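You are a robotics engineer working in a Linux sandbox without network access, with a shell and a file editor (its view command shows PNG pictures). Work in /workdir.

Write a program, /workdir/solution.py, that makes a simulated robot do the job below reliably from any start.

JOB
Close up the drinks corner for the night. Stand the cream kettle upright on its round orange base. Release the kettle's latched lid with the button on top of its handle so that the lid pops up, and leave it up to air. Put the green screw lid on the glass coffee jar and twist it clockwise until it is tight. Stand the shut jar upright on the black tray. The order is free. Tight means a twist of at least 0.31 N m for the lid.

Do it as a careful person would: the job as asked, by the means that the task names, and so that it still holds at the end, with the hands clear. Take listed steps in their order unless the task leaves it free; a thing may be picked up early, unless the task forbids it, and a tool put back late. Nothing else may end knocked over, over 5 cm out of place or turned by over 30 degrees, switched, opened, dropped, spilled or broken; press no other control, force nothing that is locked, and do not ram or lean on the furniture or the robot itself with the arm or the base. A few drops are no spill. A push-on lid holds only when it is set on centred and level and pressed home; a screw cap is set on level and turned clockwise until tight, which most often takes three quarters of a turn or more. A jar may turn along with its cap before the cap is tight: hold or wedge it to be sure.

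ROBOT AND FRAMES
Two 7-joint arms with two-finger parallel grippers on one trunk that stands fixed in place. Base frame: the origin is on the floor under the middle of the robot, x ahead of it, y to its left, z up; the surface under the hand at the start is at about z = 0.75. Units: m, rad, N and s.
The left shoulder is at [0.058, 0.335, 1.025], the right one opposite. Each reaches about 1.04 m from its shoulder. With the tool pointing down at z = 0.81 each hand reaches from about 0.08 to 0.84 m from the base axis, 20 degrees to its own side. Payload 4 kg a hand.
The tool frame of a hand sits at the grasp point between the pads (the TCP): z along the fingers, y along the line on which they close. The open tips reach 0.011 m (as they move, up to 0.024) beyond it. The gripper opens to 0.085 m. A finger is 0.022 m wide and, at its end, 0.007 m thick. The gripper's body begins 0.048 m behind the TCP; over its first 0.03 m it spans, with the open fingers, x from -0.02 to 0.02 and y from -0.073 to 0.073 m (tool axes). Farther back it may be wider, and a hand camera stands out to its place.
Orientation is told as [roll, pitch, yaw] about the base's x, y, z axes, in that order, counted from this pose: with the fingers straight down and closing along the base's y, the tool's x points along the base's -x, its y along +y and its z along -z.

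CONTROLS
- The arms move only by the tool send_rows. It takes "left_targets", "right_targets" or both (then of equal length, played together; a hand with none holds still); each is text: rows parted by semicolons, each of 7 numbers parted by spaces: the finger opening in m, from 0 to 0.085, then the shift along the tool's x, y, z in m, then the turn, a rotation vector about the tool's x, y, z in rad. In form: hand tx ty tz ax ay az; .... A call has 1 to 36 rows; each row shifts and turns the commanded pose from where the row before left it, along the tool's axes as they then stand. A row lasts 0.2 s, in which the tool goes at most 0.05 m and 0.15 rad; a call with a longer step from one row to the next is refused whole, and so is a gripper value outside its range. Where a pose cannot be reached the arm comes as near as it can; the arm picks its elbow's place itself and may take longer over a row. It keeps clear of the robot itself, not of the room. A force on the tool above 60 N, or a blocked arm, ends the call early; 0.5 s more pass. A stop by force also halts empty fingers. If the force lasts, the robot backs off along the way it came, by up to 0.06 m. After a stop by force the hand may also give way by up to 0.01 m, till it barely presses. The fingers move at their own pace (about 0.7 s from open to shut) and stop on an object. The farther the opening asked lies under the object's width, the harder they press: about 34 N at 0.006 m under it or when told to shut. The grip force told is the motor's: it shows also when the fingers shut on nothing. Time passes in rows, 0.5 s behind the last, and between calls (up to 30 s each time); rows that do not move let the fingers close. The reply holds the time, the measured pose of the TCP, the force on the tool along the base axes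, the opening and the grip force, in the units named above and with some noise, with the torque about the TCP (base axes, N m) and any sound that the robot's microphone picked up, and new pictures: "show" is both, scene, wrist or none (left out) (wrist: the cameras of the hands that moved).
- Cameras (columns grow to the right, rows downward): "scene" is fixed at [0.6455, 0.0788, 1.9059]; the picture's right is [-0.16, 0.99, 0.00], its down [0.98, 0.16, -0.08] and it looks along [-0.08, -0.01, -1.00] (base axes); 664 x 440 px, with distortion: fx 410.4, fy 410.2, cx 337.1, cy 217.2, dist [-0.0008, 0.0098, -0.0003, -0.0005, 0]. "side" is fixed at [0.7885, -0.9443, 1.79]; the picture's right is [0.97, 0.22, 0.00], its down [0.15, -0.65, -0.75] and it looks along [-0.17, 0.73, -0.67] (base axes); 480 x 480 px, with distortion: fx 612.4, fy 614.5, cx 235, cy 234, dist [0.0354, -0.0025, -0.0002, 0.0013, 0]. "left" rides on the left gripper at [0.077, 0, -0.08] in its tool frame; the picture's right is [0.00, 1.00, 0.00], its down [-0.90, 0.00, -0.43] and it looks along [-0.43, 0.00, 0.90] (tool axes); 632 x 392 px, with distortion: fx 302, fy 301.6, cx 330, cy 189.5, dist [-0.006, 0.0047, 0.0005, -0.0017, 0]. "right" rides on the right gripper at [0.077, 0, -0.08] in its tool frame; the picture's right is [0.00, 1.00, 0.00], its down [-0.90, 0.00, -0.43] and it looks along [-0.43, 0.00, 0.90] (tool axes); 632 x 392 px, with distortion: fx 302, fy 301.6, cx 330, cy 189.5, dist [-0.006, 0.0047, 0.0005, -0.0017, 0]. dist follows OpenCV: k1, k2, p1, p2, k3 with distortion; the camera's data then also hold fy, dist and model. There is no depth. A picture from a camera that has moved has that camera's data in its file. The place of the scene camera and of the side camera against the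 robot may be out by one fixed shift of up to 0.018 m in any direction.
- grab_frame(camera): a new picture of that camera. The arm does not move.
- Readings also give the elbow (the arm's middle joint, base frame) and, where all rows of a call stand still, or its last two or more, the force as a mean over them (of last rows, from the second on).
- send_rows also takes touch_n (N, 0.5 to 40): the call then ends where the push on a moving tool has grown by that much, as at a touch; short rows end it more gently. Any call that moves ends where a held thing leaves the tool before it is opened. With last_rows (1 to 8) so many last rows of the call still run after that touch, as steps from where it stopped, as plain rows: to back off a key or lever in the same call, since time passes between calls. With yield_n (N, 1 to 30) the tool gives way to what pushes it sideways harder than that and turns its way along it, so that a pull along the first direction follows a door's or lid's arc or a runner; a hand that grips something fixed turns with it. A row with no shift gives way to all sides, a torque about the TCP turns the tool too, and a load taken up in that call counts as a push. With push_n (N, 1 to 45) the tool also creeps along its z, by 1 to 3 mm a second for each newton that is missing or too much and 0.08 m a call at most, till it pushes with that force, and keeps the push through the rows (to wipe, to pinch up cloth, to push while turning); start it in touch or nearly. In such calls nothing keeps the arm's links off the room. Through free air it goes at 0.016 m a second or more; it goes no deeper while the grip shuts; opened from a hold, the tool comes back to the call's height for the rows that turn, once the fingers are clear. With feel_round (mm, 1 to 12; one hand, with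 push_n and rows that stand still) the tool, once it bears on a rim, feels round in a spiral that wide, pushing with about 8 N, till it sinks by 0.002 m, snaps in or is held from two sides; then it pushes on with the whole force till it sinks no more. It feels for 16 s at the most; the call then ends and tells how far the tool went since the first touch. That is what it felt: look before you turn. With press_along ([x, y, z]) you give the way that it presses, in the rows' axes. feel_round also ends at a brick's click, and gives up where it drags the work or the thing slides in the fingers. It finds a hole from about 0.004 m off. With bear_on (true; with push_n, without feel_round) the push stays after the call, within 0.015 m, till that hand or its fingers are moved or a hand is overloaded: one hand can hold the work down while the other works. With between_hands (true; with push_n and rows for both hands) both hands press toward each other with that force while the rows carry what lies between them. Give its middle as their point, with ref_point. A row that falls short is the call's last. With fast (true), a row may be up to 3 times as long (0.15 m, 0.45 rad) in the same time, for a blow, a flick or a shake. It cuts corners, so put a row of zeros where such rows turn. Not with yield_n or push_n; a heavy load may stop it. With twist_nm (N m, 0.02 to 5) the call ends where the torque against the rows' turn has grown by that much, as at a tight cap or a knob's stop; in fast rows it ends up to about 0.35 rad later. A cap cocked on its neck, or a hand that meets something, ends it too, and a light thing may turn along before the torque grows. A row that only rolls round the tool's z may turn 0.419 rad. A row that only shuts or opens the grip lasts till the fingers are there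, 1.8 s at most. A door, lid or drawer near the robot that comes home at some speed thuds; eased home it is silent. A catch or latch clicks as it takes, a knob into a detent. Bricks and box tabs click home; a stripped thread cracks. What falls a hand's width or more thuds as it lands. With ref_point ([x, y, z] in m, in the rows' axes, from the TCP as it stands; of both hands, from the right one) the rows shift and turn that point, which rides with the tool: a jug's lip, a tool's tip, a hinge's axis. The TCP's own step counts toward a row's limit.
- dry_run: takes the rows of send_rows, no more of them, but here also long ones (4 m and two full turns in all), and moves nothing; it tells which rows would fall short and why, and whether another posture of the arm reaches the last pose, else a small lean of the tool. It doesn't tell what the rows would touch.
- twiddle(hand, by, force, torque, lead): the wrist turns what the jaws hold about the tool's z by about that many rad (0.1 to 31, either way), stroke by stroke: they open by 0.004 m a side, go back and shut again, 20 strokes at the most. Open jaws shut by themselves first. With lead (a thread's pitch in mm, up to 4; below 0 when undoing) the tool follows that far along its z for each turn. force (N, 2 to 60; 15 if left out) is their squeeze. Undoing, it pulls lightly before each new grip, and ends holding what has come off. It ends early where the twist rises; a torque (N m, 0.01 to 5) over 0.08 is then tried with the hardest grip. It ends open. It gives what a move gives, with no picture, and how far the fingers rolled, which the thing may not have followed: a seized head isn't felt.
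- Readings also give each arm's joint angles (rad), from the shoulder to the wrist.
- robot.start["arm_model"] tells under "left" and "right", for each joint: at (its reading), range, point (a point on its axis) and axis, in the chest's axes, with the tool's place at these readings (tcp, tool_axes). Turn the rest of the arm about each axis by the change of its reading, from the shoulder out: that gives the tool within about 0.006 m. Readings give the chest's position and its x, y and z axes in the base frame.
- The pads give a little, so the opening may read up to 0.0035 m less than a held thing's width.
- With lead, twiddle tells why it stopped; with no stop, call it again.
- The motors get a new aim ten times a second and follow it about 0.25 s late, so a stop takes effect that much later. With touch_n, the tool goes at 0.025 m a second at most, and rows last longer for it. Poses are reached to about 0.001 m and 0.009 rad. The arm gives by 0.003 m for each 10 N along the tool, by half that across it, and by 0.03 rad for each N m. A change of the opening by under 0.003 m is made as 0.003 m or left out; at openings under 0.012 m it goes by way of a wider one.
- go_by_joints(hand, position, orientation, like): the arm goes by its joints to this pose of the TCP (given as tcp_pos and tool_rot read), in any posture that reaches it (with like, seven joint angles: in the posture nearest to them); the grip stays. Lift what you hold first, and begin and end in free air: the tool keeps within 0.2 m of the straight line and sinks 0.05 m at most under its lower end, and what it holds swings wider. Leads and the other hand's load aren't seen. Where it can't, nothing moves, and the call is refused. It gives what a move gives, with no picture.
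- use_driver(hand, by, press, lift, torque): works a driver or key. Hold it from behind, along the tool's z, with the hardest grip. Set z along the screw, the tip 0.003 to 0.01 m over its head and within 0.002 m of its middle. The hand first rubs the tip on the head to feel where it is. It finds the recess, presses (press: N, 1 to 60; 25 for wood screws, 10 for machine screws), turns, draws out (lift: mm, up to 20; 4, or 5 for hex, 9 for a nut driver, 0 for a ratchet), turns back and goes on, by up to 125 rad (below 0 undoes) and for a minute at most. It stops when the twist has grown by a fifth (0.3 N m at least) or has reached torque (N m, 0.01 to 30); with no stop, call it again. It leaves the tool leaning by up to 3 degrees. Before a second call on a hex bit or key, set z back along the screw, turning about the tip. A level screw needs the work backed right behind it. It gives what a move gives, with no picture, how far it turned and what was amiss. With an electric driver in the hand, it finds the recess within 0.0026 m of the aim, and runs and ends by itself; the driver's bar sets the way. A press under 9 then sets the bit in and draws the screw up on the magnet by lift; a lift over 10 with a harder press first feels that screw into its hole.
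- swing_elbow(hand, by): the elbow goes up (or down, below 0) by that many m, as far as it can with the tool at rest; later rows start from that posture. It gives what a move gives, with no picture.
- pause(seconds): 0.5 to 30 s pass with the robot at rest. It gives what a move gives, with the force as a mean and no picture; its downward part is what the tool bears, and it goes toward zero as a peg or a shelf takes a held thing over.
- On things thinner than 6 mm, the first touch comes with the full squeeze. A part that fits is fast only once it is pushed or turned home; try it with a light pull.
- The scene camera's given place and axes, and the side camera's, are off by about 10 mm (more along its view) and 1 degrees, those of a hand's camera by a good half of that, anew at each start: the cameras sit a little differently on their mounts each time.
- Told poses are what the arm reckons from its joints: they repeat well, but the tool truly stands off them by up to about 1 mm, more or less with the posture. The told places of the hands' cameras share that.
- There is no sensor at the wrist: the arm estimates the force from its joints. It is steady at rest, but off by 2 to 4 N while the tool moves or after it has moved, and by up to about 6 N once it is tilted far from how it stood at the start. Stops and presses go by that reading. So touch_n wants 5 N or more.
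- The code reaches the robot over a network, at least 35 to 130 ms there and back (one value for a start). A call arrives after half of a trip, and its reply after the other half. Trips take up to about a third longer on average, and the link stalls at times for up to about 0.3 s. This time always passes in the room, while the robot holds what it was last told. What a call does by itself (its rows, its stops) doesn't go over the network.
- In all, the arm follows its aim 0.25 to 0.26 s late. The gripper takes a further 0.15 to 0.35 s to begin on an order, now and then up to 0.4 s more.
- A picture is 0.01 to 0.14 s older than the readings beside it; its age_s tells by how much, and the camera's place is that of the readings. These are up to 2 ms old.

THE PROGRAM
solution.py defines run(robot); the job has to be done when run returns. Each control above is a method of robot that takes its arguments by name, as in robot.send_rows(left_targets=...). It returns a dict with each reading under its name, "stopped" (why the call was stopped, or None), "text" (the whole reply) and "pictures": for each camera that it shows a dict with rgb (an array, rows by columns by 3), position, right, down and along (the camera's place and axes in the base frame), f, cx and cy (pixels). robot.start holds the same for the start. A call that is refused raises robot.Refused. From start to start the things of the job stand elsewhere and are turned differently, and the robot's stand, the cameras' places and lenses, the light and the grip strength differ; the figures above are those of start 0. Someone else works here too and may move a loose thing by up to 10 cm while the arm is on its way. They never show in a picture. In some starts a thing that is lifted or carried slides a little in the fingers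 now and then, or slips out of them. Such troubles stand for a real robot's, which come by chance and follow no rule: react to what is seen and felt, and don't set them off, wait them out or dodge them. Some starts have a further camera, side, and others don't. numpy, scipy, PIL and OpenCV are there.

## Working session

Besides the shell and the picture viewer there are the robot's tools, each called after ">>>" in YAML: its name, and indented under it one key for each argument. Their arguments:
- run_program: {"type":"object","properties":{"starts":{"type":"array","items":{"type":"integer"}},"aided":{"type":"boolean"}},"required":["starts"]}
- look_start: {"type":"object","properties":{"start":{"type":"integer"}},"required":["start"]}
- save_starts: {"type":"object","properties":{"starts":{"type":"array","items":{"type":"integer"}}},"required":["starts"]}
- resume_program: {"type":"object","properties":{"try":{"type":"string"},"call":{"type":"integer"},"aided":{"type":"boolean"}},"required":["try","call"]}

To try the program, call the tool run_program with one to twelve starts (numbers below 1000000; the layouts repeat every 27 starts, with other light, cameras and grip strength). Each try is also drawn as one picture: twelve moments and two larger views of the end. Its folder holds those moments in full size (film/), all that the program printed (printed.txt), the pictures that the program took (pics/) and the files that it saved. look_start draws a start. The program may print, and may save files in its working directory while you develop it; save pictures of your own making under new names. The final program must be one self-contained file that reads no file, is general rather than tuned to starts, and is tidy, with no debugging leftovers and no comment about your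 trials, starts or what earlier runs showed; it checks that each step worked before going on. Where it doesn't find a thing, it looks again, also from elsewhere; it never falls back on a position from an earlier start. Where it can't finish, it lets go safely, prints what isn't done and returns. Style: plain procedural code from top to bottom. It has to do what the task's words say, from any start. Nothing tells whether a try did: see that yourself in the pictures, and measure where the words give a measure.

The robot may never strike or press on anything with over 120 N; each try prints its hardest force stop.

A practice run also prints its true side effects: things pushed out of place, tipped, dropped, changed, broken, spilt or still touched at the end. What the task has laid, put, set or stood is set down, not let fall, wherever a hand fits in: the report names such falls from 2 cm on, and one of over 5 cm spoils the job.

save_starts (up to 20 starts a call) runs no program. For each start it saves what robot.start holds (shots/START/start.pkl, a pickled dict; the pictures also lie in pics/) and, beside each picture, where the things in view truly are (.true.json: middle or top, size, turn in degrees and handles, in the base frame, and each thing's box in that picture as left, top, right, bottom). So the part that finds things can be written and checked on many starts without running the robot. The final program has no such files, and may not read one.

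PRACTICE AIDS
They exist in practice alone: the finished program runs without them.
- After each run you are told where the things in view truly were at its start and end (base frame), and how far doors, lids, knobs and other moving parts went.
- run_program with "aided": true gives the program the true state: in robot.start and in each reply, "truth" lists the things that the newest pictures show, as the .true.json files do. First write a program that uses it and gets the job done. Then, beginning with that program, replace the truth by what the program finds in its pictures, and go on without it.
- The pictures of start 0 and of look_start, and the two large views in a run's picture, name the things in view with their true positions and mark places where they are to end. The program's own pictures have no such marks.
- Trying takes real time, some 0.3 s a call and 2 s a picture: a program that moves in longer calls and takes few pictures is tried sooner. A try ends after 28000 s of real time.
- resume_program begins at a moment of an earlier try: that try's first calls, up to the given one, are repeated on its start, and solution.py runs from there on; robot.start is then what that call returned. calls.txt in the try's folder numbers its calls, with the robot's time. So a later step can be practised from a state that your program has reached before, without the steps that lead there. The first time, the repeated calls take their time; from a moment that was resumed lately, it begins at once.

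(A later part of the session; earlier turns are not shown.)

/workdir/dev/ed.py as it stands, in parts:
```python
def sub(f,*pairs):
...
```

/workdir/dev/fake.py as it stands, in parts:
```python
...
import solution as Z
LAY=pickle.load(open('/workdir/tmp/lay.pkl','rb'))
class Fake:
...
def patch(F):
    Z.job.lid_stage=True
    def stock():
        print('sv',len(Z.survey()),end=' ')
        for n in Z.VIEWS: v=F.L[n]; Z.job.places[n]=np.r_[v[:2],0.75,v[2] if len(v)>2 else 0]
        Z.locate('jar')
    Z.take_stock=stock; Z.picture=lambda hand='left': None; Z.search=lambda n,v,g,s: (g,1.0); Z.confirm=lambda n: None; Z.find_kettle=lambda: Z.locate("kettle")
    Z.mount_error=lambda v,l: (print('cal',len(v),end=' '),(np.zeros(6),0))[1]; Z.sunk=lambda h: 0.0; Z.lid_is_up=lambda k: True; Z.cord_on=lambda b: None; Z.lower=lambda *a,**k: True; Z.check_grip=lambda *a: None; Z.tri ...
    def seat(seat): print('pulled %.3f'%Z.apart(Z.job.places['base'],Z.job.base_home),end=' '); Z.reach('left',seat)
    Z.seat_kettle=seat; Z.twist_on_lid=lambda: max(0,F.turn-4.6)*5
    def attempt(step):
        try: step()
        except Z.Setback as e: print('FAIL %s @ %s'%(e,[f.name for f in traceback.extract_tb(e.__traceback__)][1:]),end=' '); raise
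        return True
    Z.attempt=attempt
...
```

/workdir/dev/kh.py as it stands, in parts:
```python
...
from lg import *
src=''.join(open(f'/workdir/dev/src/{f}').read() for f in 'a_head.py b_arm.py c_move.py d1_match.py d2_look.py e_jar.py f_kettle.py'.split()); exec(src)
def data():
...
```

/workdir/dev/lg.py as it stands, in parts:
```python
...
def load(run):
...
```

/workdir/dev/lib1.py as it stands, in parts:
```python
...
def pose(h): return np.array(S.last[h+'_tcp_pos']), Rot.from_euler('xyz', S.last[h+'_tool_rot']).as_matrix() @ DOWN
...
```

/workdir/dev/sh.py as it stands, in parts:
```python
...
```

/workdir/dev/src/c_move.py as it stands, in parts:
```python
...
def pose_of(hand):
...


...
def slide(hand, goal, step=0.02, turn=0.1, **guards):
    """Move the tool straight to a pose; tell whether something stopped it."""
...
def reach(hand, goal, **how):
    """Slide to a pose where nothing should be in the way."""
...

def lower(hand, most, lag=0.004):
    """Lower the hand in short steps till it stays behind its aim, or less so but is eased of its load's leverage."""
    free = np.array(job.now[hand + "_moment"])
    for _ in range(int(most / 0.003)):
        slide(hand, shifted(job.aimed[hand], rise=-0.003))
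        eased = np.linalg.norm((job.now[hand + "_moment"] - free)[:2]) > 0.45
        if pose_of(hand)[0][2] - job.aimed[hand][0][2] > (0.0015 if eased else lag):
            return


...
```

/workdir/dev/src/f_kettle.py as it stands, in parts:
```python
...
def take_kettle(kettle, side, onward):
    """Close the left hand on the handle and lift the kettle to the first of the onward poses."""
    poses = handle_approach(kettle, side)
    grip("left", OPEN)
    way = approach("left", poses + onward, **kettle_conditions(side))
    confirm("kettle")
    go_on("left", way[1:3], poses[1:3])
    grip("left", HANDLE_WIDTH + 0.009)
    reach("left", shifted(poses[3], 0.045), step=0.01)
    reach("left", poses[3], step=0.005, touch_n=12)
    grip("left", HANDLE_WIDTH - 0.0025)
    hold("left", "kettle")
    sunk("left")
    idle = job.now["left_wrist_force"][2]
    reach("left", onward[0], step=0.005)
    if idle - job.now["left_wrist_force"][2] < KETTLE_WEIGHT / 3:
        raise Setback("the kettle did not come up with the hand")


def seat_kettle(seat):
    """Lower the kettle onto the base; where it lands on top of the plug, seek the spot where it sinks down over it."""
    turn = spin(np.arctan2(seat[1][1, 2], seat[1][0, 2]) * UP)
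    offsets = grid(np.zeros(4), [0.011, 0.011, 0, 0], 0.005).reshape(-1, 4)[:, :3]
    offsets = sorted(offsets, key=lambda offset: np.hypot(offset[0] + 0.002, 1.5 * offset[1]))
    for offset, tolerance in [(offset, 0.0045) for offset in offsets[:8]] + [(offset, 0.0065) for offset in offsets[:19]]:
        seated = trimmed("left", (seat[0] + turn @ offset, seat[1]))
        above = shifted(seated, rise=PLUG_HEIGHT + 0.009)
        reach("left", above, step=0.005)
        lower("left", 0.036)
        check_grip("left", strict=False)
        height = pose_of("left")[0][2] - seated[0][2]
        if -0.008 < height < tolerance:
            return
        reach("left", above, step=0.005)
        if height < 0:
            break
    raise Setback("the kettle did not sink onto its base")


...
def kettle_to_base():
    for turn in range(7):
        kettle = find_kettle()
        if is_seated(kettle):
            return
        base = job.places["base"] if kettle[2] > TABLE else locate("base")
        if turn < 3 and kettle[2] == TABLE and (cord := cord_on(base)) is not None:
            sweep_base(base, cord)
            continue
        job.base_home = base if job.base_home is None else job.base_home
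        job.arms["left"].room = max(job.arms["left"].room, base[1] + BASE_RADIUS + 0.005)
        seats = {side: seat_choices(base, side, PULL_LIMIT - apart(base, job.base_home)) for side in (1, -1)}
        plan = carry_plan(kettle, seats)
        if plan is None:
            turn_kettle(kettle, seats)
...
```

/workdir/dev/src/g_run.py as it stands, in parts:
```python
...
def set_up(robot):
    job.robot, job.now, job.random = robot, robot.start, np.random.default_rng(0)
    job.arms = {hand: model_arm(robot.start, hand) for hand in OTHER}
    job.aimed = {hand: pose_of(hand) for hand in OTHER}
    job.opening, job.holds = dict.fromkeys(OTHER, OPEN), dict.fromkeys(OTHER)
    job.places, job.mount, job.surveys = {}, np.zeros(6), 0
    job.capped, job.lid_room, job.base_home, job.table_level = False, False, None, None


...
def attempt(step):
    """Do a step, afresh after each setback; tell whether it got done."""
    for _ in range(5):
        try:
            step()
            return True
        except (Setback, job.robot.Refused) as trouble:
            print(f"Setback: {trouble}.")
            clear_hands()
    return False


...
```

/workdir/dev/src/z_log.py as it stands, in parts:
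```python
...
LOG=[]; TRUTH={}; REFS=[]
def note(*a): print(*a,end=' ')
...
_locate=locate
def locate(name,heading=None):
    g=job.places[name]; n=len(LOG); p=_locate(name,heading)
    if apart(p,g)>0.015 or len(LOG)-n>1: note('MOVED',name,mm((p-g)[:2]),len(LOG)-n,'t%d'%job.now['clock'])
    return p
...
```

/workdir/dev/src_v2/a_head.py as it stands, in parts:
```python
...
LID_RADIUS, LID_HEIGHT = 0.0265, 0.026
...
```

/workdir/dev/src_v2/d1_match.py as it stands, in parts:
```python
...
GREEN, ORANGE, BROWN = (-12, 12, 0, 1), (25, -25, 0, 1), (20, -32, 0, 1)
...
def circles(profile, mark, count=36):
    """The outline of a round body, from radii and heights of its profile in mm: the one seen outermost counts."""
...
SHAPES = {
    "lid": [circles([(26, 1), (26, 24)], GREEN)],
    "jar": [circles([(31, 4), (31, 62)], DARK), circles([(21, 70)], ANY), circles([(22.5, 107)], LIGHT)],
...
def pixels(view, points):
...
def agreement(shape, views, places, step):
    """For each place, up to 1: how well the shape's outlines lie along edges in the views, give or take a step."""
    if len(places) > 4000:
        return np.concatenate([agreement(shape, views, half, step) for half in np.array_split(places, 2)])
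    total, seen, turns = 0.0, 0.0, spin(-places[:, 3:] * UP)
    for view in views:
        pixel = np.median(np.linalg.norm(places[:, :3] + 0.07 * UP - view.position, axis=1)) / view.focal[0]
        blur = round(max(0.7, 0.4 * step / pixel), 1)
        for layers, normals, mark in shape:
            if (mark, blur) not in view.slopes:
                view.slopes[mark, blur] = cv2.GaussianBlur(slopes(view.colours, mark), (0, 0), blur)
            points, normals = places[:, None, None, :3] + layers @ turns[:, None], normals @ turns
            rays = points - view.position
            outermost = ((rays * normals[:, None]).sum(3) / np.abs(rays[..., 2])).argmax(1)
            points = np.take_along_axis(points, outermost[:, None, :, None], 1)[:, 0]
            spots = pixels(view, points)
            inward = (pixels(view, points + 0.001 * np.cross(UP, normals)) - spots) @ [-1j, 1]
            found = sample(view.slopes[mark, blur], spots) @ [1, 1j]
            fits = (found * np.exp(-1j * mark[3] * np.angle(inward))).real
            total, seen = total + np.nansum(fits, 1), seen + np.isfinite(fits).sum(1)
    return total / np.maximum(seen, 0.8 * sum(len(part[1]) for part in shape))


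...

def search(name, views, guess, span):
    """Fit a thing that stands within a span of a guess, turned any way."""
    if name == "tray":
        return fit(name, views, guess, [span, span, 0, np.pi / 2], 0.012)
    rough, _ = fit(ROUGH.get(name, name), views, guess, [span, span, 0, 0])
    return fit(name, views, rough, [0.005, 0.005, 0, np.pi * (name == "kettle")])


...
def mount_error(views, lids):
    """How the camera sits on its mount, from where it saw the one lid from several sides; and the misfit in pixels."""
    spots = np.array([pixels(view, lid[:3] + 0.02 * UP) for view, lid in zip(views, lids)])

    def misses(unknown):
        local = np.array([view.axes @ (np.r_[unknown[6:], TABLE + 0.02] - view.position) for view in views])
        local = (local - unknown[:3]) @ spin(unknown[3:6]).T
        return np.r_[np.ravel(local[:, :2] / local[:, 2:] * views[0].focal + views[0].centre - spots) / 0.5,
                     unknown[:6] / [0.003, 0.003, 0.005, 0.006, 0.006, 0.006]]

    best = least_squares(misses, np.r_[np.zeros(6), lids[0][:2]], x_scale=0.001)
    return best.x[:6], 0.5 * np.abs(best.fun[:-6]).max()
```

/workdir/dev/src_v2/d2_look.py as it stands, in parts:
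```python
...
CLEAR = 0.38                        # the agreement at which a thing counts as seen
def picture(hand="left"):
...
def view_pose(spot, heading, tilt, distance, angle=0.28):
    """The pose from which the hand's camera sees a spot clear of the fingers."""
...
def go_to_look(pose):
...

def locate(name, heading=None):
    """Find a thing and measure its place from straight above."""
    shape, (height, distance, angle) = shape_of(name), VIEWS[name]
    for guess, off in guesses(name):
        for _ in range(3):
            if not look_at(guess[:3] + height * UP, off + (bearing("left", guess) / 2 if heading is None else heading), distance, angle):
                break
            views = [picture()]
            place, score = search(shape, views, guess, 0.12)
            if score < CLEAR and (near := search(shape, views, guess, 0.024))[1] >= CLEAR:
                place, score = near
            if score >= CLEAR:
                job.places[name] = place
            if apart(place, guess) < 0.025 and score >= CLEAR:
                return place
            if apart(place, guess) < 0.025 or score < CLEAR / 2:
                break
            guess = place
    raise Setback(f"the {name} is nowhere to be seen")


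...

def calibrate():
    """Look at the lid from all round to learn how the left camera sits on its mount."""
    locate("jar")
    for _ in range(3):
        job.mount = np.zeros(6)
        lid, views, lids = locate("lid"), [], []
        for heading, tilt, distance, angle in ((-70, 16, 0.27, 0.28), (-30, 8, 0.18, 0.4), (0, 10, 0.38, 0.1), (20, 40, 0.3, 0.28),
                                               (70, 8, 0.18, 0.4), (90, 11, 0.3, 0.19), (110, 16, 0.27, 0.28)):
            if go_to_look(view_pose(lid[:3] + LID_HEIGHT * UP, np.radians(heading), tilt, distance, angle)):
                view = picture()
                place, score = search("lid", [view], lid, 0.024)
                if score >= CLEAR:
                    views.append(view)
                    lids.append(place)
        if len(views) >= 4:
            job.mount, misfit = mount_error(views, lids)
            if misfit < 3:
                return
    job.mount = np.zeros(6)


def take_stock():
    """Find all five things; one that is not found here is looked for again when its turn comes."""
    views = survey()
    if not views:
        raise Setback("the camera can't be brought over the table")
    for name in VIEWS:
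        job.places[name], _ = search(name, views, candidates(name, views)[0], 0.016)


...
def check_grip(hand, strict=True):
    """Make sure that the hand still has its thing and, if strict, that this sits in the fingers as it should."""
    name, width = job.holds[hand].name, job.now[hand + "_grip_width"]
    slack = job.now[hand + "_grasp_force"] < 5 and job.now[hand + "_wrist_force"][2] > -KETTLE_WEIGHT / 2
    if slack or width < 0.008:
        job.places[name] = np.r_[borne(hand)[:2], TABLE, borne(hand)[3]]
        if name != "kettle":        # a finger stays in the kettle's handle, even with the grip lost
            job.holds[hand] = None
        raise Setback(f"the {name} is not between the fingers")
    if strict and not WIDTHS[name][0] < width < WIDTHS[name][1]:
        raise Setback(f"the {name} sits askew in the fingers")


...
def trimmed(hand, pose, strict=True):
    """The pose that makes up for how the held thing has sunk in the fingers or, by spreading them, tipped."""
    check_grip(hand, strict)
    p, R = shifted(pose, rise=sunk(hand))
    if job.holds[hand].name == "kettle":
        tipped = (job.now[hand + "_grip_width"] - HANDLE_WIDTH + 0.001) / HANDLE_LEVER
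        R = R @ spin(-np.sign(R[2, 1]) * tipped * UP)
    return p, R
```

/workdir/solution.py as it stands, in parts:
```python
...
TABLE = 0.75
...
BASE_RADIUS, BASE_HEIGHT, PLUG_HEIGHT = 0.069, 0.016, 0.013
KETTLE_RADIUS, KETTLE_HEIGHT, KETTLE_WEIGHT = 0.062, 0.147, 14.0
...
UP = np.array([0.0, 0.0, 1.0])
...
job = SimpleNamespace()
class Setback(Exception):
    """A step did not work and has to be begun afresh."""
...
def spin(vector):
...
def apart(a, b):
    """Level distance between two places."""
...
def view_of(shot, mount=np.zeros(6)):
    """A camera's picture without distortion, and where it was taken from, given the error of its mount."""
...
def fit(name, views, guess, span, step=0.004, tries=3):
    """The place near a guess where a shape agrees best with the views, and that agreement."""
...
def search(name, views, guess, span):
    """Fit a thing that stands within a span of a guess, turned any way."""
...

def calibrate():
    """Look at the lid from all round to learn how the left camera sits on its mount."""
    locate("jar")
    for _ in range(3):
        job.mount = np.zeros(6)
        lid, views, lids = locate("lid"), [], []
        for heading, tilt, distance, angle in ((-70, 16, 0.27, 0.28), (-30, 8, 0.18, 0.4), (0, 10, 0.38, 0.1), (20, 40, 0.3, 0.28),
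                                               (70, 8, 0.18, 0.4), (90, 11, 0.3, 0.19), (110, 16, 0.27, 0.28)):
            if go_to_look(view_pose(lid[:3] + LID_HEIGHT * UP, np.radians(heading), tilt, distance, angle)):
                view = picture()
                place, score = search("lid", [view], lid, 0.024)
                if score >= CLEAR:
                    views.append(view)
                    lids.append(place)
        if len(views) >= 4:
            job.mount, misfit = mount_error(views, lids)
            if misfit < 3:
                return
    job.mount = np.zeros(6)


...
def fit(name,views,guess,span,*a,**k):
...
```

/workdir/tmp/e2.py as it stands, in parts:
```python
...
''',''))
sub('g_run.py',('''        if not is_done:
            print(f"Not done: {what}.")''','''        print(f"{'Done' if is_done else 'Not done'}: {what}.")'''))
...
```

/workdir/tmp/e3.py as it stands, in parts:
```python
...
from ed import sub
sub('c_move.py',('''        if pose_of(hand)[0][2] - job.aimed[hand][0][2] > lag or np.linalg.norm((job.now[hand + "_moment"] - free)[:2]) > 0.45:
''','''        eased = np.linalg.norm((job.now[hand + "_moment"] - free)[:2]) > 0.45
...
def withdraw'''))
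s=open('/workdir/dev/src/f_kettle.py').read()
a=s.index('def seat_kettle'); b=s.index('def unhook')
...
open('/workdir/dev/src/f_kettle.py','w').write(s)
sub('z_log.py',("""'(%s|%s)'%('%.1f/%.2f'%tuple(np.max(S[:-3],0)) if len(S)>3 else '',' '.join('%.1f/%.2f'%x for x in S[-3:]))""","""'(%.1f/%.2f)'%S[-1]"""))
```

View /workdir/tmp/v.png

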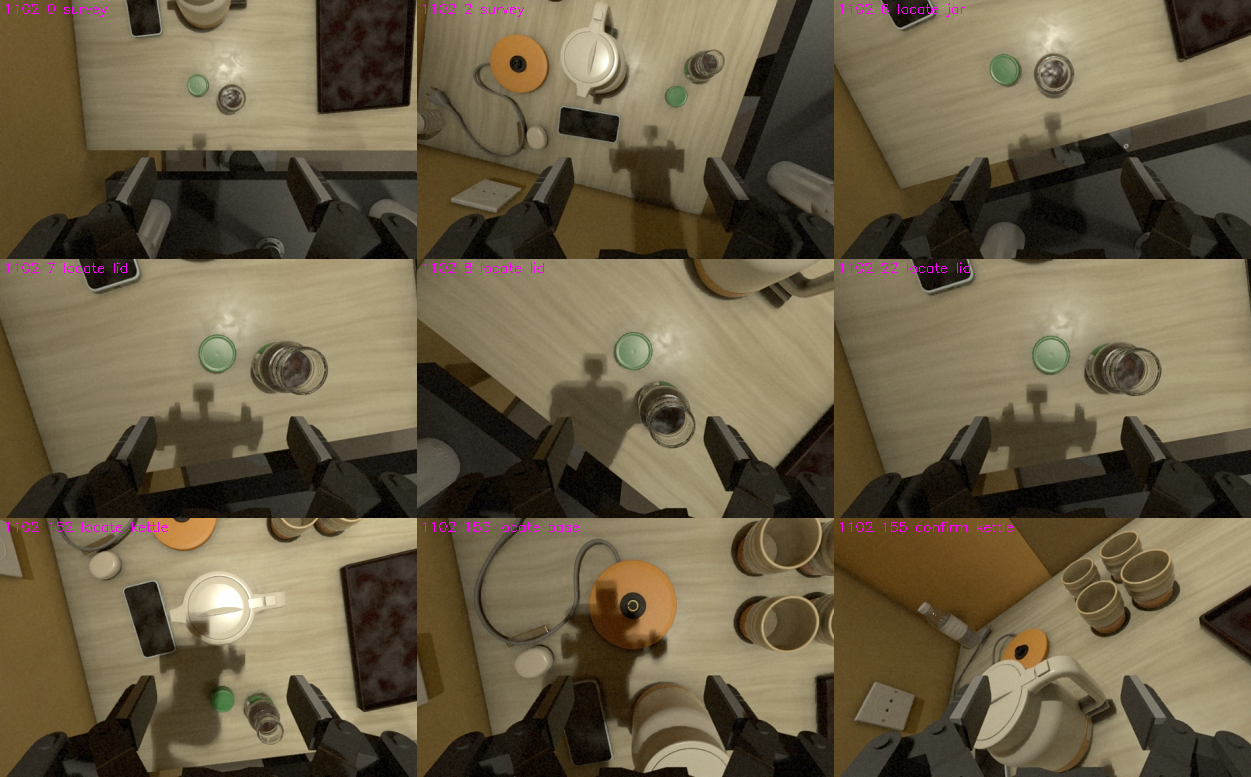

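```bash
cd /workdir; cat > tmp/t1.py <<'E'
import sys; sys.path[:0]=['/workdir/dev','/workdir']
from lg import *
import solution as Z, glob
L=load('044_start1102')
for i,n,g in ((7,'lid',[.42,.2,.75,0]),(8,'lid',[.42,.2,.75,0]),(6,'jar',[.389,.12,.75,0]),(153,'base',[.81,.229,.75,0]),(152,'kettle',[.616,.183,.75,-1.55])):
    v=Z.view_of(L[i]['pic']); g=np.array(g)
    print(i,n,[np.round(x,3) for x in Z.search(n,[v],g,0.024)],[np.round(x,3) for x in Z.fit(n,[v],g,[.02,.02,.05,0])])
print(L[7]['pic']['f'],L[7]['pic']['dist'])
M=[]
for r in sorted(glob.glob('/workdir/runs/0[34]*/log.pkl')):
    r=r.split('/')[-2]
    if int(r[:3]) not in (35,41,44): continue
    L=load(r); e=[e for e in L if e['tag']=='locate lid'][0]; v=Z.view_of(e['pic']); p,s=Z.search('lid',[v],e['places']['lid'],0.03); p2,s2=Z.fit('lid',[v],p,[.008,.008,.05,0])
    v=Z.view_of(e['pic'],L[-1]['mount']); p3,s3=Z.fit('lid',[v],p,[.016,.016,.05,0])
    print(r[9:],np.round(L[-1]['mount']*1000).astype(int),'%.2f z%.0f %.2f cal z%.0f'%(s,1000*(p2[2]-.75),s2,1000*(p3[2]-.75)))
E
python tmp/t1.py
```

```text
7 lid [array([0.418, 0.196, 0.75 , 0.   ]), np.float64(0.355)] [array([0.418, 0.198, 0.73 , 0.   ]), np.float64(0.709)]
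8 lid [array([0.42 , 0.195, 0.75 , 0.   ]), np.float64(0.361)] [array([0.42 , 0.197, 0.73 , 0.   ]), np.float64(0.703)]
6 jar [array([0.386, 0.119, 0.75 , 0.   ]), np.float64(0.506)] [array([0.386, 0.119, 0.734, 0.   ]), np.float64(0.79)]
153 base [array([0.802, 0.224, 0.75 , 0.   ]), np.float64(0.366)] [array([0.807, 0.227, 0.733, 0.   ]), np.float64(0.831)]
z-26 152 kettle [array([ 0.613,  0.176,  0.75 , -1.52 ]), np.float64(0.433)] [array([ 0.614,  0.182,  0.724, -1.55 ]), np.float64(0.723)]
302.0 [-0.006   0.0047  0.0005 -0.0017  0.    ]
270 [-1  4 -4 -5 -3 -4] 0.63 z-5 0.67 cal z-1
271 [  1  -4   2  17 -21 -13] 0.49 z13 0.68 cal z10
272 [-3  4 -5 -6  1 -1] 0.63 z-7 0.70 cal z-2
273 [ 1  1  2  6 -8 -8] 0.67 z2 0.68 cal z0
274 [ -4  -2  -3 -11   4  -2] 0.58 z-8 0.66 cal z-6
275 [ 4 -2 -1 -1 -9 -2] 0.68 z-4 0.70 cal z-3
283 [-1 -6  9  3  0 -1] 0.67 z3 0.69 cal z-6
286 [1 4 5 6 5 5] 0.63 z5 0.66 cal z2
289 [ -1   1  -8 -10   1   0] 0.43 z-17 0.71 cal z-8
294 [  2   0  -5 -10  -4   1] 0.52 z-11 0.65 cal z-6
278 [-1  1  0  0 -8 -3] 0.64 z-5 0.67 cal z-5
281 [-1 -3  9  6 -7 -7] 0.69 z0 0.69 cal z-9
282 [-1  2  5  5 -9 -7] 0.71 z2 0.72 cal z-2
284 [ 5  1  8  0 -3  0] 0.55 z11 0.69 cal z3
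290 [  1  -1   2   8 -13  -5] 0.67 z-2 0.69 cal z-5
299 [-4 -4  7  3  0  0] 0.59 z8 0.72 cal z0
300 [-1 -1  8 11 -3 -5] 0.61 z7 0.72 cal z-1
316 [ 1 -3 10  1  2 -2] 0.64 z7 0.73 cal z-4
321 [ -7   4  -4 -11  -6  -5] 0.60 z-7 0.66 cal z-2
323 [ 3  0  6  8 -5 -6] 0.63 z6 0.68 cal z-0
1080 [ 7  5 -4 -4 -6 -2] 0.59 z-9 0.70 cal z-4
1082 [-3  9 -2  3  2  0] 0.67 z-4 0.69 cal z-0
1084 [ 2  7 -4 -3 -4 -2] 0.55 z-10 0.66 cal z-4
1086 [-4  2 -7 -4  1  0] 0.44 z-15 0.68 cal z-7
1087 [ -1   7  -6   1 -11   0] 0.62 z-7 0.68 cal z1
1089 [  3   1 -10  -8  -5   1] 0.43 z-17 0.71 cal z-6
1090 [  1  13 -10  -8  -7   0] 0.57 z-10 0.71 cal z2
1095 [ 4 -2  2 -2 -5 -4] 0.72 z0 0.72 cal z-1
1097 [-4  4  4 -3  0 -1] 0.67 z-3 0.69 cal z-7
1098 [-6 -2  5  3 -4 -5] 0.63 z5 0.67 cal z-0
1101 [-2 -2 10  4  6  4] 0.69 z4 0.73 cal z-6
1102 [0 0 0 0 0 0] 0.35 z-20 0.71 cal z-20
```

```bash
cd /workdir; cat > dev/cal2.py <<'E'
import sys; sys.path[:0]=['/workdir/dev','/workdir']
from lg import *
import solution as Z, glob, os
from scipy.optimize import least_squares
LAY=pickle.load(open('/workdir/tmp/lay.pkl','rb')); UP=Z.UP
fit=getattr(Z,'_fit',Z.fit); Z.fit=fit
def me(views,lids,sd,pz,pxy=0.003,pr=0.006,k0=0.99,ks=0.01):
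    seen=np.array([v.axes@(l[:3]+0.02*UP-v.position) for v,l in zip(views,lids)])
    def misses(u):
        local=np.array([v.axes@(np.r_[u[6:8],0.77]-v.position) for v in views]); local=(local-u[:3])@Z.spin(u[3:6]).T
        return np.r_[np.ravel(local[:,:2]/local[:,2:]-seen[:,:2]/seen[:,2:])*302/0.5,(local[:,2]/seen[:,2]-k0-u[8])/sd,u[:6]/[pxy,pxy,pz,pr,pr,pr],u[8]/ks]
    b=least_squares(misses,np.r_[np.zeros(6),lids[0][:2],0],x_scale=0.001)
    return b.x[:6],0.5*np.abs(b.fun[:2*len(views)]).max(),b.x[8],b.fun[2*len(views):3*len(views)]*sd
C='/workdir/tmp/cal2.pkl'
if not os.path.exists(C):
  D=[]
  for r in sorted(glob.glob('/workdir/runs/0[34]*/log.pkl')):
    r=r.split('/')[-2]
    if int(r[:3]) not in (35,41,44): continue
    L=load(r); cal=[e for e in L if e['tag']=='calibrate'][-7:]
    if not cal: continue
    views,lids=[],[]
    for e in cal:
        v=Z.view_of(e['pic']); p,s=Z.search('lid',[v],e['places']['lid'],0.024); p,s=fit('lid',[v],p,[.016,.016,.03,0])
        if s>Z.CLEAR: v.colours=None; v.slopes={}; views.append(v); lids.append(p)
    obs={}
    for n in ('base','kettle','lid','jar'):
        es=[e for e in L if e['tag']=='locate '+n and e['mount'].any()]
        t=np.array(LAY[int(r[9:])%27][n])
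        for e in es[:2]:
            v=Z.view_of(e['pic']); g=np.r_[t[:2],0.75,t[2] if len(t)>2 else 0]; p,s=Z.search(n,[v],g,0.016); p,s=fit(n,[v],p,[.008,.008,.03,0])
            if s>0.55 and Z.apart(p,g)<0.015: h={'base':.016,'kettle':.144,'lid':.024,'jar':.08}[n]; obs[n]=(v.axes@(p[:3]+h*UP-v.position),v.axes,v.position,t[:2],h); break
    D.append((r,L[-1]['mount'],views,lids,obs))
  pickle.dump(D,open(C,'wb'))
D=pickle.load(open(C,'rb'))
def errs(m,obs):
    o={}
    for n,(loc,ax,pos,t,h) in obs.items():
        P=pos+m[:3]@ax; A=Z.spin(m[3:])@ax; ray=loc@A; q=P+ray*(0.75+h-P[2])/ray[2]; o[n]=np.r_[q[:2]-t,(P+ray)[2]-0.75-h]*1000
    return o
def rep(tag,ms):
    E=[errs(m,d[4]) for m,d in zip(ms,D)]; s=tag.ljust(26)
    for n in ('base','kettle','lid','jar'):
        a=np.array([e[n] for e in E if n in e]); r=np.linalg.norm(a[:,:2],axis=1); s+=' %s%d m%s r%.1f/%.1f z%.1f±%.1f'%(n[0],len(a),np.round(a[:,:2].mean(0),1),np.sqrt((r**2).mean()),r.max(),a[:,2].mean(),a[:,2].std())
    print(s)
rep('old',[d[1] for d in D])
for a in ((9,0.005),(9,0.009),(0.01,0.009),(0.005,0.009),(0.005,0.009,0.005,0.009),(0.01,0.009,0.005,0.009),(0.01,0.009,0.005,0.009,0.99,0.001),(0.02,0.009,0.005,0.009,0.99,0.001),(9,0.009,0.005,0.009)):
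    R=[me(d[2],d[3],*a) for d in D]; rep(str(a),[r[0] for r in R])
print(np.round(np.std([r[0] for r in R],0)*1000,1),max(r[1] for r in R))
E
time python dev/cal2.py
```

```text
old                        b30 m[-0.5 -0.6] r1.9/3.5 z-0.4±3.0 k31 m[-0.1 -0.2] r1.8/3.8 z-5.7±3.8 l31 m[-0.1 -0.2] r1.2/2.4 z-2.5±3.6 j31 m[ 0.5 -0.6] r1.4/2.9 z1.9±4.4
(9, 0.005)                 b30 m[-0.8 -0.6] r2.0/3.5 z1.6±4.0 k31 m[-0.1 -0.2] r1.7/3.8 z-3.5±4.7 l31 m[-0.1 -0.2] r1.2/2.3 z-0.3±4.3 j31 m[ 0.5 -0.5] r1.3/2.9 z3.8±5.0
(9, 0.009)                 b30 m[-0.8 -0.6] r2.0/3.6 z2.2±4.2 k31 m[-0.1 -0.1] r1.7/3.8 z-2.8±4.9 l31 m[-0.1 -0.2] r1.2/2.3 z0.4±4.6 j31 m[ 0.5 -0.5] r1.3/2.7 z4.5±5.3
(0.01, 0.009)              b30 m[-0.8 -0.6] r2.0/3.4 z2.1±2.1 k31 m[-0.1 -0.2] r1.7/3.7 z-3.0±2.1 l31 m[-0.1 -0.2] r1.2/2.3 z0.2±2.1 j31 m[ 0.5 -0.6] r1.4/3.0 z4.4±3.2
(0.005, 0.009)             b30 m[-0.8 -0.7] r2.0/3.3 z1.6±3.0 k31 m[-0.1 -0.2] r1.7/3.6 z-3.4±2.6 l31 m[-0.  -0.2] r1.2/2.3 z-0.2±3.0 j31 m[ 0.5 -0.6] r1.4/3.1 z3.9±3.9
(0.005, 0.009, 0.005, 0.009) b30 m[-0.9 -0.7] r2.0/3.4 z1.9±3.2 k31 m[-0.1 -0.2] r1.7/3.6 z-3.1±2.7 l31 m[-0.  -0.2] r1.2/2.3 z0.1±3.1 j31 m[ 0.5 -0.6] r1.4/3.1 z4.2±4.0
(0.01, 0.009, 0.005, 0.009) b30 m[-0.9 -0.7] r2.0/3.4 z2.7±2.4 k31 m[-0.1 -0.2] r1.7/3.7 z-2.3±2.2 l31 m[-0.1 -0.2] r1.2/2.3 z0.9±2.2 j31 m[ 0.5 -0.6] r1.4/3.0 z5.0±3.2
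(0.01, 0.009, 0.005, 0.009, 0.99, 0.001) b30 m[-0.9 -0.7] r2.0/3.4 z2.7±2.3 k31 m[-0.1 -0.2] r1.7/3.7 z-2.3±2.0 l31 m[-0.1 -0.2] r1.2/2.3 z0.9±1.8 j31 m[ 0.5 -0.6] r1.4/2.9 z5.0±2.9
(0.02, 0.009, 0.005, 0.009, 0.99, 0.001) b30 m[-0.9 -0.7] r2.0/3.5 z3.1±2.4 k31 m[-0.1 -0.2] r1.7/3.7 z-1.9±2.4 l31 m[-0.1 -0.2] r1.2/2.3 z1.3±2.1 j31 m[ 0.5 -0.6] r1.4/2.9 z5.3±3.1
(9, 0.009, 0.005, 0.009)   b30 m[-1.  -0.7] r2.1/3.7 z5.2±5.6 k31 m[-0.2 -0.2] r1.7/3.8 z0.3±6.1 l31 m[-0.1 -0.2] r1.2/2.3 z3.5±5.8 j31 m[ 0.7 -0.6] r1.4/2.7 z7.5±6.1
[3.3 3.5 8.3 9.1 6.2 5. ] 3.644547645143862
real	0m53.155s
user	0m52.951s
sys	0m1.055s
```

```bash
cd /workdir; cat > tmp/t2.py <<'E'
import sys; sys.path[:0]=['/workdir/dev','/workdir']
from lg import *
r,a,b=sys.argv[1],int(sys.argv[2]),int(sys.argv[3]); L=load(r)
for i in range(a,b):
    e=L[i]; n=e['now']; print(i,e['tag'],'t%.0f'%n['clock'],np.round(n['left_tcp_pos'],3),'w%.1f/%.0f'%(1000*n['left_grip_width'],n['left_grasp_force']),np.round(n['left_wrist_force']),np.round(n['left_moment'],2))
E
python tmp/t2.py 044_start1084 49 64; python dev/sh.py "044_start1084:50,52,54,56,58,60,61,62,64"; awk '$2>405 && $2<445' runs/044_start1084/calls.txt | cut -c1-110 | head -14
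```

```text
49 sunk t389 [0.643 0.043 0.895] w36.0/23 [  0.  -2. -14.] [-0.99 -0.33  0.34]
50 sunk t393 [0.625 0.041 0.896] w33.9/16 [  1.  -3. -15.] [-1.01 -0.11  0.53]
51 sunk t394 [0.646 0.064 0.894] w33.9/17 [  0.  -2. -15.] [-1.06 -0.2   0.45]
52 sunk t396 [0.669 0.089 0.894] w33.9/16 [  0.  -2. -15.] [-1.03 -0.22  0.33]
53 sunk t398 [0.696 0.115 0.895] w33.9/17 [  0.  -1. -14.] [-1.11 -0.19  0.29]
54 sunk t400 [0.725 0.144 0.895] w33.9/16 [  1.  -0. -15.] [-1.13 -0.12  0.16]
55 sunk t402 [0.757 0.173 0.895] w34.3/18 [  0.  -2. -16.] [-1.06 -0.19  0.38]
56 sunk t405 [0.793 0.205 0.893] w34.3/18 [  1.  -2. -15.] [-1.07 -0.11  0.41]
57 sunk t407 [0.83  0.238 0.892] w34.3/18 [  2.  -1. -14.] [-1.05  0.02  0.22]
58 sunk t409 [0.871 0.273 0.892] w34.3/18 [  1.  -2. -14.] [-1.06 -0.13  0.42]
59 sunk t411 [0.914 0.31  0.89 ] w34.3/18 [  2.  -1. -15.] [-1.04  0.08  0.17]
60 sunk t418 [0.914 0.309 0.89 ] w32.9/20 [  0.  -0. -11.] [-0.57  0.37  0.31]
61 attempt t421 [0.91  0.307 0.893] w31.8/1 [ 1. -2. -2.] [ 0.18 -0.07  0.39]
62 sunk t450 [0.909 0.307 0.804] w31.8/0 [-3. -2.  2.] [ 0.25 -0.35  0.36]
63 locate kettle t467 [0.821 0.399 1.054] w40.9/0 [-0. -1.  0.] [ 0.07 -0.05 -0.02]
201 406.8 s go_by_joints
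202 406.9 s grab_frame
203 409.2 s go_by_joints
204 409.3 s grab_frame
205 410.9 s go_by_joints
206 411.0 s grab_frame
207 413.3 s send_rows
208 414.4 s send_rows
209 415.5 s send_rows
210 416.5 s send_rows
211 418.4 s send_rows
212 418.6 s grab_frame
213 420.6 s send_rows
214 420.8 s grab_frame
```

View /workdir/tmp/v.png

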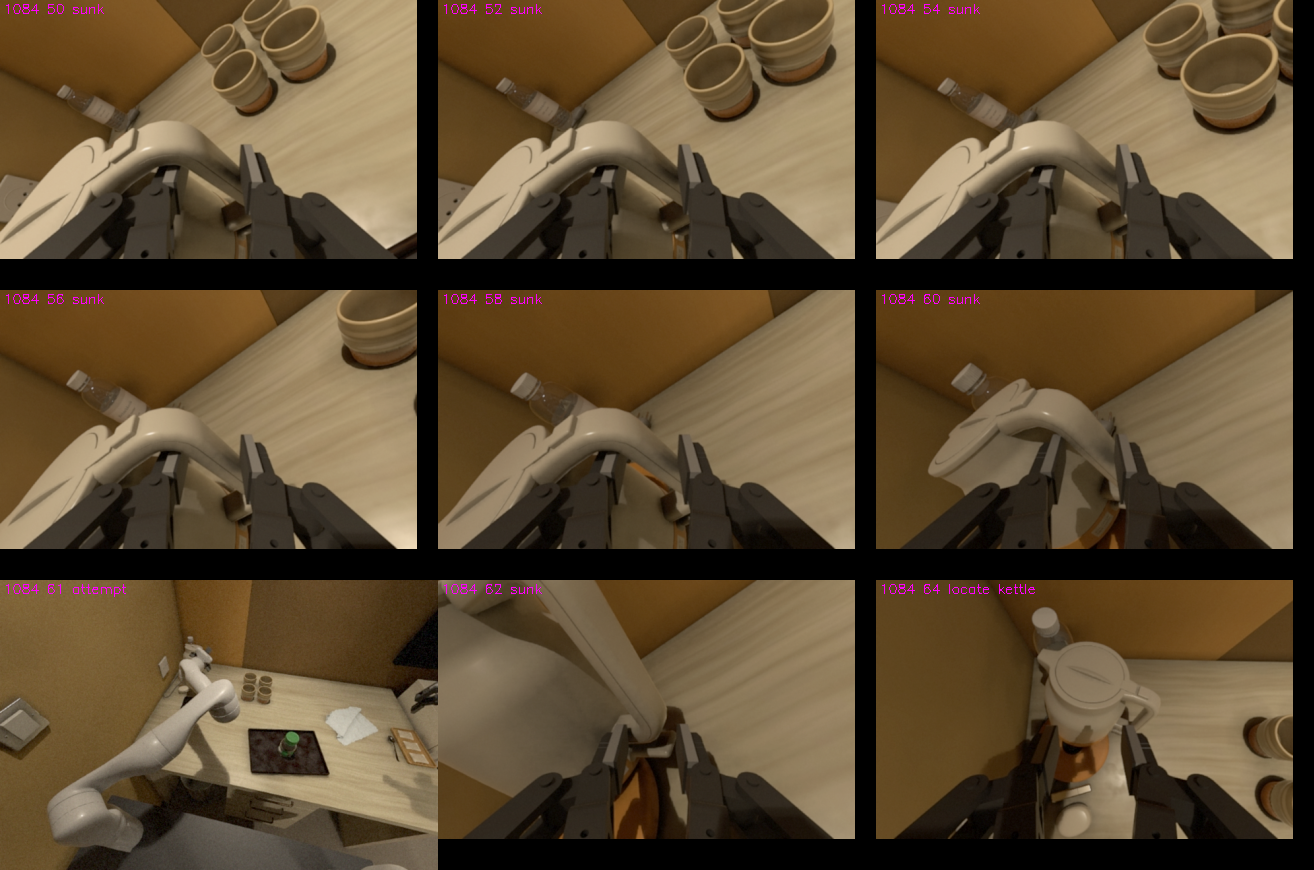

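```bash
cd /workdir; cat > tmp/e4.py <<'E'
import sys; sys.path.insert(0,'/workdir/dev')
from ed import sub
sub('d1_match.py',
('circles([(26, 1), (26, 24)], GREEN)','circles([(25.75, 1), (25.75, 24)], GREEN)'),
('/ np.abs(rays[..., 2])).argmax(1)','/ np.abs(rays[..., 2]).clip(0.001)).argmax(1)'),
('''    """Fit a thing that stands within a span of a guess, turned any way."""''',
 '''    """Fit a thing that stands within a span of a guess, turned any way; its height is as free as the camera's place is in doubt."""'''),
('''[0.005, 0.005, 0, np.pi * (name == "kettle")])''','''[0.005 + job.doubt / 2, 0.005 + job.doubt / 2, job.doubt, np.pi * (name == "kettle")])'''),
('''    """How the camera sits on its mount, from where it saw the one lid from several sides; and the misfit in pixels."""
    spots = np.array([pixels(view, lid[:3] + 0.02 * UP) for view, lid in zip(views, lids)])
''','''    """How the camera sits on its mount, from where and how large it saw one lid from all round; and the misfit in pixels."""
    seen = np.array([view.axes @ (lid[:3] + 0.02 * UP - view.position) for view, lid in zip(views, lids)])
'''),
('''        return np.r_[np.ravel(local[:, :2] / local[:, 2:] * views[0].focal + views[0].centre - spots) / 0.5,
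                     unknown[:6] / [0.003, 0.003, 0.005, 0.006, 0.006, 0.006]]
''','''        return np.r_[np.ravel((local[:, :2] / local[:, 2:] - seen[:, :2] / seen[:, 2:]) * views[0].focal) / 0.5,
                     (local[:, 2] / seen[:, 2] - 1) / 0.01, unknown[:6] / [0.004, 0.004, 0.01, 0.007, 0.007, 0.007]]
'''),
('np.abs(best.fun[:-6]).max()','np.abs(best.fun[:2 * len(views)]).max()'))
sub('d2_look.py',
('''            if score >= CLEAR:
                job.places[name] = place
            if apart(place, guess) < 0.025 and score >= CLEAR:''','''            place[2] = guess[2]
            if score >= CLEAR:
                job.places[name] = place
            if apart(place, guess) < 0.025 and score >= CLEAR:'''),
('''    locate("jar")
    for _ in range(3):
        job.mount = np.zeros(6)
''','''    job.doubt = 0.032
    locate("jar")
    for _ in range(3):
'''),
('''            job.mount, misfit = mount_error(views, lids)
            if misfit < 3:
                return
    job.mount = np.zeros(6)
''','''            mount, misfit = mount_error(views, lids)
            if misfit < 4:
                job.mount, job.doubt = mount, 0.0
                return
    raise Setback("the views of the lid do not agree")
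'''),
('''        if score >= CLEAR:
            job.places[name] = place
    return job.places[name]''','''        if score >= CLEAR:
            job.places[name] = place
    return job.places[name]'''),
('''    slack = job.now[hand + "_grasp_force"] < 5 and job.now[hand + "_wrist_force"][2] > -KETTLE_WEIGHT / 2
    if slack or width < 0.008:''','''    if is_slack(hand) or width < 0.008:'''),
('''    if job.holds[hand].name == "kettle":
        tipped =''','''    if job.holds[hand].name == "kettle":
        if strict and p[2] - pose[0][2] > 0.014:
            raise Setback("the kettle has slid down to the bend of its handle")
        tipped ='''))
sub('c_move.py',
('''def lower(hand''','''def is_slack(hand):
    """Whether the fingers neither press on anything nor bear the kettle."""
    return job.now[hand + "_grasp_force"] < 5 and job.now[hand + "_wrist_force"][2] > -KETTLE_WEIGHT / 2


def lower(hand'''),
('''        if pose_of(hand)[0][2] - job.aimed[hand][0][2] > (0.0015 if eased else lag):''',
'''        if is_slack(hand) or pose_of(hand)[0][2] - job.aimed[hand][0][2] > (0.0015 if eased else lag):'''))
sub('f_kettle.py',
('''    reach("left", poses[3], step=0.005, touch_n=12)
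''','''    slide("left", poses[3], step=0.005, touch_n=12)
    if apart(pose_of("left")[0], poses[3][0]) > 0.007:
        raise Setback("the fingers did not get round the handle")
'''),
('''    offsets = sorted(offsets, key=lambda offset: np.hypot(offset[0] + 0.002, 1.5 * offset[1]))
''','''    offsets = sorted(offsets - [0.002, 0, 0], key=lambda offset: np.hypot(offset[0] + 0.004, 1.5 * offset[1]))
'''),
('''        if turn < 3 and kettle[2] == TABLE and (cord''','''        if turn < 3 and apart(kettle, base) > BASE_RADIUS + KETTLE_RADIUS and (cord'''))
sub('g_run.py',('job.places, job.mount, job.surveys = {}, np.zeros(6), 0','job.places, job.mount, job.doubt, job.surveys = {}, np.zeros(6), 0.0, 0'),
('for _ in range(5):','for _ in range(8):'))
E
python tmp/e4.py; dev/mk.sh; cat > tmp/t3.py <<'E'
import sys,time; sys.path[:0]=['/workdir/dev','/workdir']
from lg import *
import solution as Z, glob
LAY=pickle.load(open('/workdir/tmp/lay.pkl','rb'))
Z.job.doubt=0.032
L=load('044_start1102')
for i,n,g in ((7,'lid',[.42,.2,.75,0]),(6,'jar',[.389,.12,.75,0]),(153,'base',[.81,.229,.75,0]),(152,'kettle',[.616,.183,.75,-1.55])):
    t=time.process_time(); print(n,[np.round(x,3) for x in Z.search(n,[Z.view_of(L[i]['pic'])],np.array(g),0.12)],'%.1fs'%(time.process_time()-t))
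out=[]
for r in sorted(glob.glob('/workdir/runs/0[34]*/log.pkl')):
    r=r.split('/')[-2]
    if int(r[:3]) not in (35,41,44): continue
    L=load(r); cal=[e for e in L if e['tag']=='calibrate'][-7:]
    if not cal: continue
    Z.job.doubt=0.032; views=[Z.view_of(e['pic']) for e in cal]; F=[Z.search('lid',[v],e['places']['lid'],0.024) for v,e in zip(views,cal)]
    m,mis=Z.mount_error(views,[f[0] for f in F]); row=[min(f[1] for f in F),mis]; Z.job.doubt=0
    for n in ('base','kettle','lid','jar'):
        t=np.array(LAY[int(r[9:])%27][n]); g=np.r_[t[:2],0.75,t[2] if len(t)>2 else 0]; e=[e for e in L if e['tag']=='locate '+n and e['mount'].any()][0]
        p,s=Z.search(n,[Z.view_of(e['pic'],m)],g,0.016); p0,s0=Z.search(n,[Z.view_of(e['pic'],e['mount'])],g,0.016)
        row+=[s,s0,1000*Z.apart(p,g),1000*Z.apart(p0,g)] if s>0.35 and Z.apart(p,g)<0.01 else [np.nan]*4
    out.append(row)
np.set_printoptions(linewidth=200,suppress=True); print(np.round(np.nanpercentile(out,[0,10,50,90,100],axis=0),2))
E
python tmp/t3.py
```

```text
lid [array([0.418, 0.198, 0.733, 0.   ]), np.float64(0.71)] 0.1s
jar [array([0.386, 0.119, 0.734, 0.   ]), np.float64(0.79)] 0.3s
base [array([0.807, 0.227, 0.733, 0.   ]), np.float64(0.831)] 0.2s
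kettle [array([ 0.613,  0.182,  0.726, -1.538]), np.float64(0.729)] 12.1s
[[0.58 0.33 0.77 0.68 0.56 0.25 0.62 0.46 0.25 0.25 0.63 0.52 0.25 0.25 0.41 0.37 0.35 0.25]
 [0.6  0.67 0.82 0.82 0.97 0.54 0.65 0.57 0.35 0.75 0.64 0.64 0.56 0.5  0.61 0.58 0.5  0.5 ]
 [0.61 2.49 0.87 0.88 1.96 1.67 0.7  0.65 1.25 1.5  0.66 0.67 1.03 1.03 0.68 0.7  1.03 0.9 ]
 [0.63 3.5  0.89 0.89 3.02 2.87 0.73 0.73 2.36 2.8  0.7  0.72 2.02 1.95 0.74 0.76 2.14 2.02]
 [0.63 3.68 0.9  0.89 3.48 3.54 0.76 0.76 2.92 4.61 0.73 0.72 2.57 2.36 0.76 0.79 2.85 8.17]]
```

```bash
cd /workdir; cat > tmp/t4.py <<'E'
import sys,time; sys.path[:0]=['/workdir/dev','/workdir']
from lg import *
import solution as Z, glob
np.set_printoptions(linewidth=200,suppress=True); UP=Z.UP
for r in sorted(glob.glob('/workdir/runs/044*/log.pkl'))[:7]:
    r=r.split('/')[-2]
    L=load(r); cal=[e for e in L if e['tag']=='calibrate'][-7:]
    Z.job.doubt=0.032; views=[Z.view_of(e['pic']) for e in cal]; F=[Z.search('lid',[v],e['places']['lid'],0.024) for v,e in zip(views,cal)]
    Z.job.doubt=0; G=[Z.search('lid',[v],e['places']['lid'],0.024) for v,e in zip(views,cal)]
    print(r[9:],'z',[int(1000*(f[0][2]-.75)) for f in F],'dpx',[np.round(Z.pixels(v,f[0][:3]+0.02*UP)-Z.pixels(v,g[0][:3]+0.02*UP),1).tolist() for v,f,g in zip(views,F,G)][2:5],np.round([f[1]-g[1] for f,g in zip(F,G)],2),'%.1f %.1f'%(Z.mount_error(views,[f[0] for f in F])[1],Z.mount_error(views,[f[0] for f in G])[1]))
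E
python tmp/t4.py | sed 's/\([0-9]\.[0-9]\)[0-9]\{5,\}/\1/g'
```

```text
1080 z [-5, -11, -5, -24, -16, -2, -8] dpx [[0.0, -0.1], [-0.1, -2.7], [-2.0, 3.5]] [0.04 0.25 0.01 0.04 0.19 0.01 0.06] 1.9 1.0
1082 z [-1, -3, -2, -20, -3, -4, -1] dpx [[0.0, -0.1], [0.2, -2.9], [0.4, 0.4]] [0.   0.05 0.   0.02 0.05 0.02 0.  ] 2.6 0.6
1084 z [-7, -13, -4, -25, -9, -9, -8] dpx [[-0.2, 0.1], [0.0, -3.0], [-0.1, 2.2]] [0.06 0.2  0.02 0.04 0.16 0.06 0.06] 2.5 0.6
1086 z [-13, -16, -10, -31, -13, -9] dpx [[-0.0, 0.4], [0.2, -3.5], [-0.5, -0.4]] [0.16 0.33 0.04 0.09 0.11 0.09] 3.4 0.9
1087 z [-4, -7, -3, -22, -8, -6, -5] dpx [[0.0, -0.0], [0.4, -3.0], [0.4, 2.0]] [0.02 0.14 0.   0.02 0.13 0.03 0.03] 3.7 1.4
1089 z [-13, -16, -14, -31, -15, -13, -11] dpx [[-0.0, 0.4], [-0.1, -3.4], [0.3, -5.5]] [0.18 0.37 0.05 0.1  0.27 0.11 0.11] 3.5 3.1
1090 z [-7, -14, -7, -25, -11, -10, -9] dpx [[0.0, -0.1], [0.2, -2.9], [-0.6, 2.2]] [0.05 0.26 0.03 0.03 0.25 0.08 0.08] 2.6 1.0
```

```bash
cd /workdir; cp dev/src_v2/d1_match.py dev/src/d1_match.py; cat > tmp/e5.py <<'E'
import sys; sys.path.insert(0,'/workdir/dev')
from ed import sub
sub('d1_match.py',
('circles([(26, 1), (26, 24)], GREEN)','circles([(25.75, 1), (25.75, 24)], GREEN)'),
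('/ np.abs(rays[..., 2])).argmax(1)','/ np.abs(rays[..., 2]).clip(0.001)).argmax(1)'),
('''def search(name, views, guess, span):
    """Fit a thing that stands within a span of a guess, turned any way."""''',
 '''def search(name, views, guess, span, depth=0.0):
    """Fit a thing that stands within a span of a guess and seems up to a depth higher or lower, turned any way."""'''),
('''[0.005, 0.005, 0, np.pi * (name == "kettle")])''','''[0.005 + depth / 4, 0.005 + depth / 4, depth, np.pi * (name == "kettle")])'''),
('[0.003, 0.003, 0.005, 0.006, 0.006, 0.006]','[0.004, 0.004, 0.0015, 0.007, 0.007, 0.007]'))
s=open('/workdir/dev/src/d2_look.py').read()
a=s.index('def calibrate'); b=s.index('def take_stock')
s=s[:a]+'''def calibrate():
    """Learn how the left camera sits on its mount: along its view from the lid's size, the rest by looking from all round."""
    job.mount = np.zeros(6)
    job.mount[2] = locate("lid", depth=0.04)[2] - TABLE
    job.places["lid"][2] = TABLE
    locate("jar")
    lid, views, lids = locate("lid"), [], []
    for heading, tilt, distance, angle in ((-70, 16, 0.27, 0.28), (-30, 8, 0.18, 0.4), (0, 10, 0.38, 0.1), (20, 40, 0.3, 0.28),
                                           (70, 8, 0.18, 0.4), (90, 11, 0.3, 0.19), (110, 16, 0.27, 0.28)):
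        if go_to_look(view_pose(lid[:3] + LID_HEIGHT * UP, np.radians(heading), tilt, distance, angle)):
            view = picture()
            place, score = search("lid", [view], lid, 0.024)
            if score >= CLEAR:
                views.append(view)
                lids.append(place)
    error, misfit = mount_error(views, lids) if len(views) >= 4 else (None, np.inf)
    if misfit > 3:
        raise Setback("the looks at the lid do not agree")
    job.mount = job.mount + error


'''+s[b:]
open('/workdir/dev/src/d2_look.py','w').write(s)
sub('d2_look.py',('''            place[2] = guess[2]
''',''),('def locate(name, heading=None):','def locate(name, heading=None, depth=0.0):'),
('search(shape, views, guess, 0.12)','search(shape, views, guess, 0.12, depth)'),('search(shape, views, guess, 0.024)','search(shape, views, guess, 0.024, depth)'),
('''            guess = place
''','''            guess = np.r_[place[:2], guess[2], place[3]]
'''))
sub('g_run.py',('job.places, job.mount, job.doubt, job.surveys = {}, np.zeros(6), 0.0, 0','job.places, job.mount, job.surveys = {}, np.zeros(6), 0'))
sub('z_log.py',('''def locate(name,heading=None):
    g=job.places[name]; n=len(LOG); p=_locate(name,heading)''','''def locate(name,heading=None,**k):
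    g=job.places[name]; n=len(LOG); p=_locate(name,heading,**k)
    if k: note('dz%.0f'%(1000*(p[2]-TABLE)))'''))
E
python tmp/e5.py; dev/mk.sh; sed -i 's/Z.search=lambda n,v,g,s:/Z.search=lambda n,v,g,s,d=0:/' dev/fake.py; python - <<'E'
import re
s=open('/workdir/tmp/t3.py').read()
s=s[:s.index('Z.job.doubt=0.032\nL=')]+s[s.index('out=[]'):]
s=s.replace("Z.job.doubt=0.032; views=[Z.view_of(e['pic']) for e in cal]","e=[e for e in L if e['tag']=='locate lid'][0]; m0=np.zeros(6); m0[2]=Z.search('lid',[Z.view_of(e['pic'])],e['places']['lid'],0.12,0.04)[0][2]-.75; views=[Z.view_of(e['pic'],m0) for e in cal]").replace("row=[min","m=m+m0; row=[min")
open('/workdir/tmp/t3.py','w').write(s)
E
python tmp/t3.py; python dev/fake.py 2,20
```

```text
[[0.53 0.34 0.82 0.68 0.25 0.25 0.58 0.46 0.25 0.25 0.65 0.52 0.25 0.25 0.36 0.37 0.25 0.25]
 [0.56 0.46 0.86 0.82 0.69 0.54 0.61 0.57 0.56 0.75 0.66 0.64 0.56 0.5  0.63 0.58 0.5  0.5 ]
 [0.59 0.67 0.88 0.88 1.48 1.67 0.67 0.65 1.03 1.5  0.68 0.67 1.03 1.03 0.72 0.7  1.03 0.9 ]
 [0.62 1.3  0.89 0.89 3.02 2.87 0.7  0.73 2.37 2.8  0.72 0.72 2.02 1.95 0.76 0.76 2.02 2.02]
 [0.63 1.61 0.9  0.89 3.36 3.54 0.73 0.76 3.13 4.61 0.73 0.72 2.3  2.36 0.78 0.79 8.08 8.17]]
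2 248s 125 calls cpu 4 sv 6 cal 6 pull_base pulled 0.025 Done: screwing the lid tight on the jar. Done: standing the shut jar on the tray. Done: standing the kettle on its base. Done: popping the kettle's lid. 
20 281s 138 calls cpu 3 sv 6 cal 7 turn_kettle pulled 0.000 Done: screwing the lid tight on the jar. Done: standing the shut jar on the tray. Done: standing the kettle on its base. Done: popping the kettle's lid. 
```

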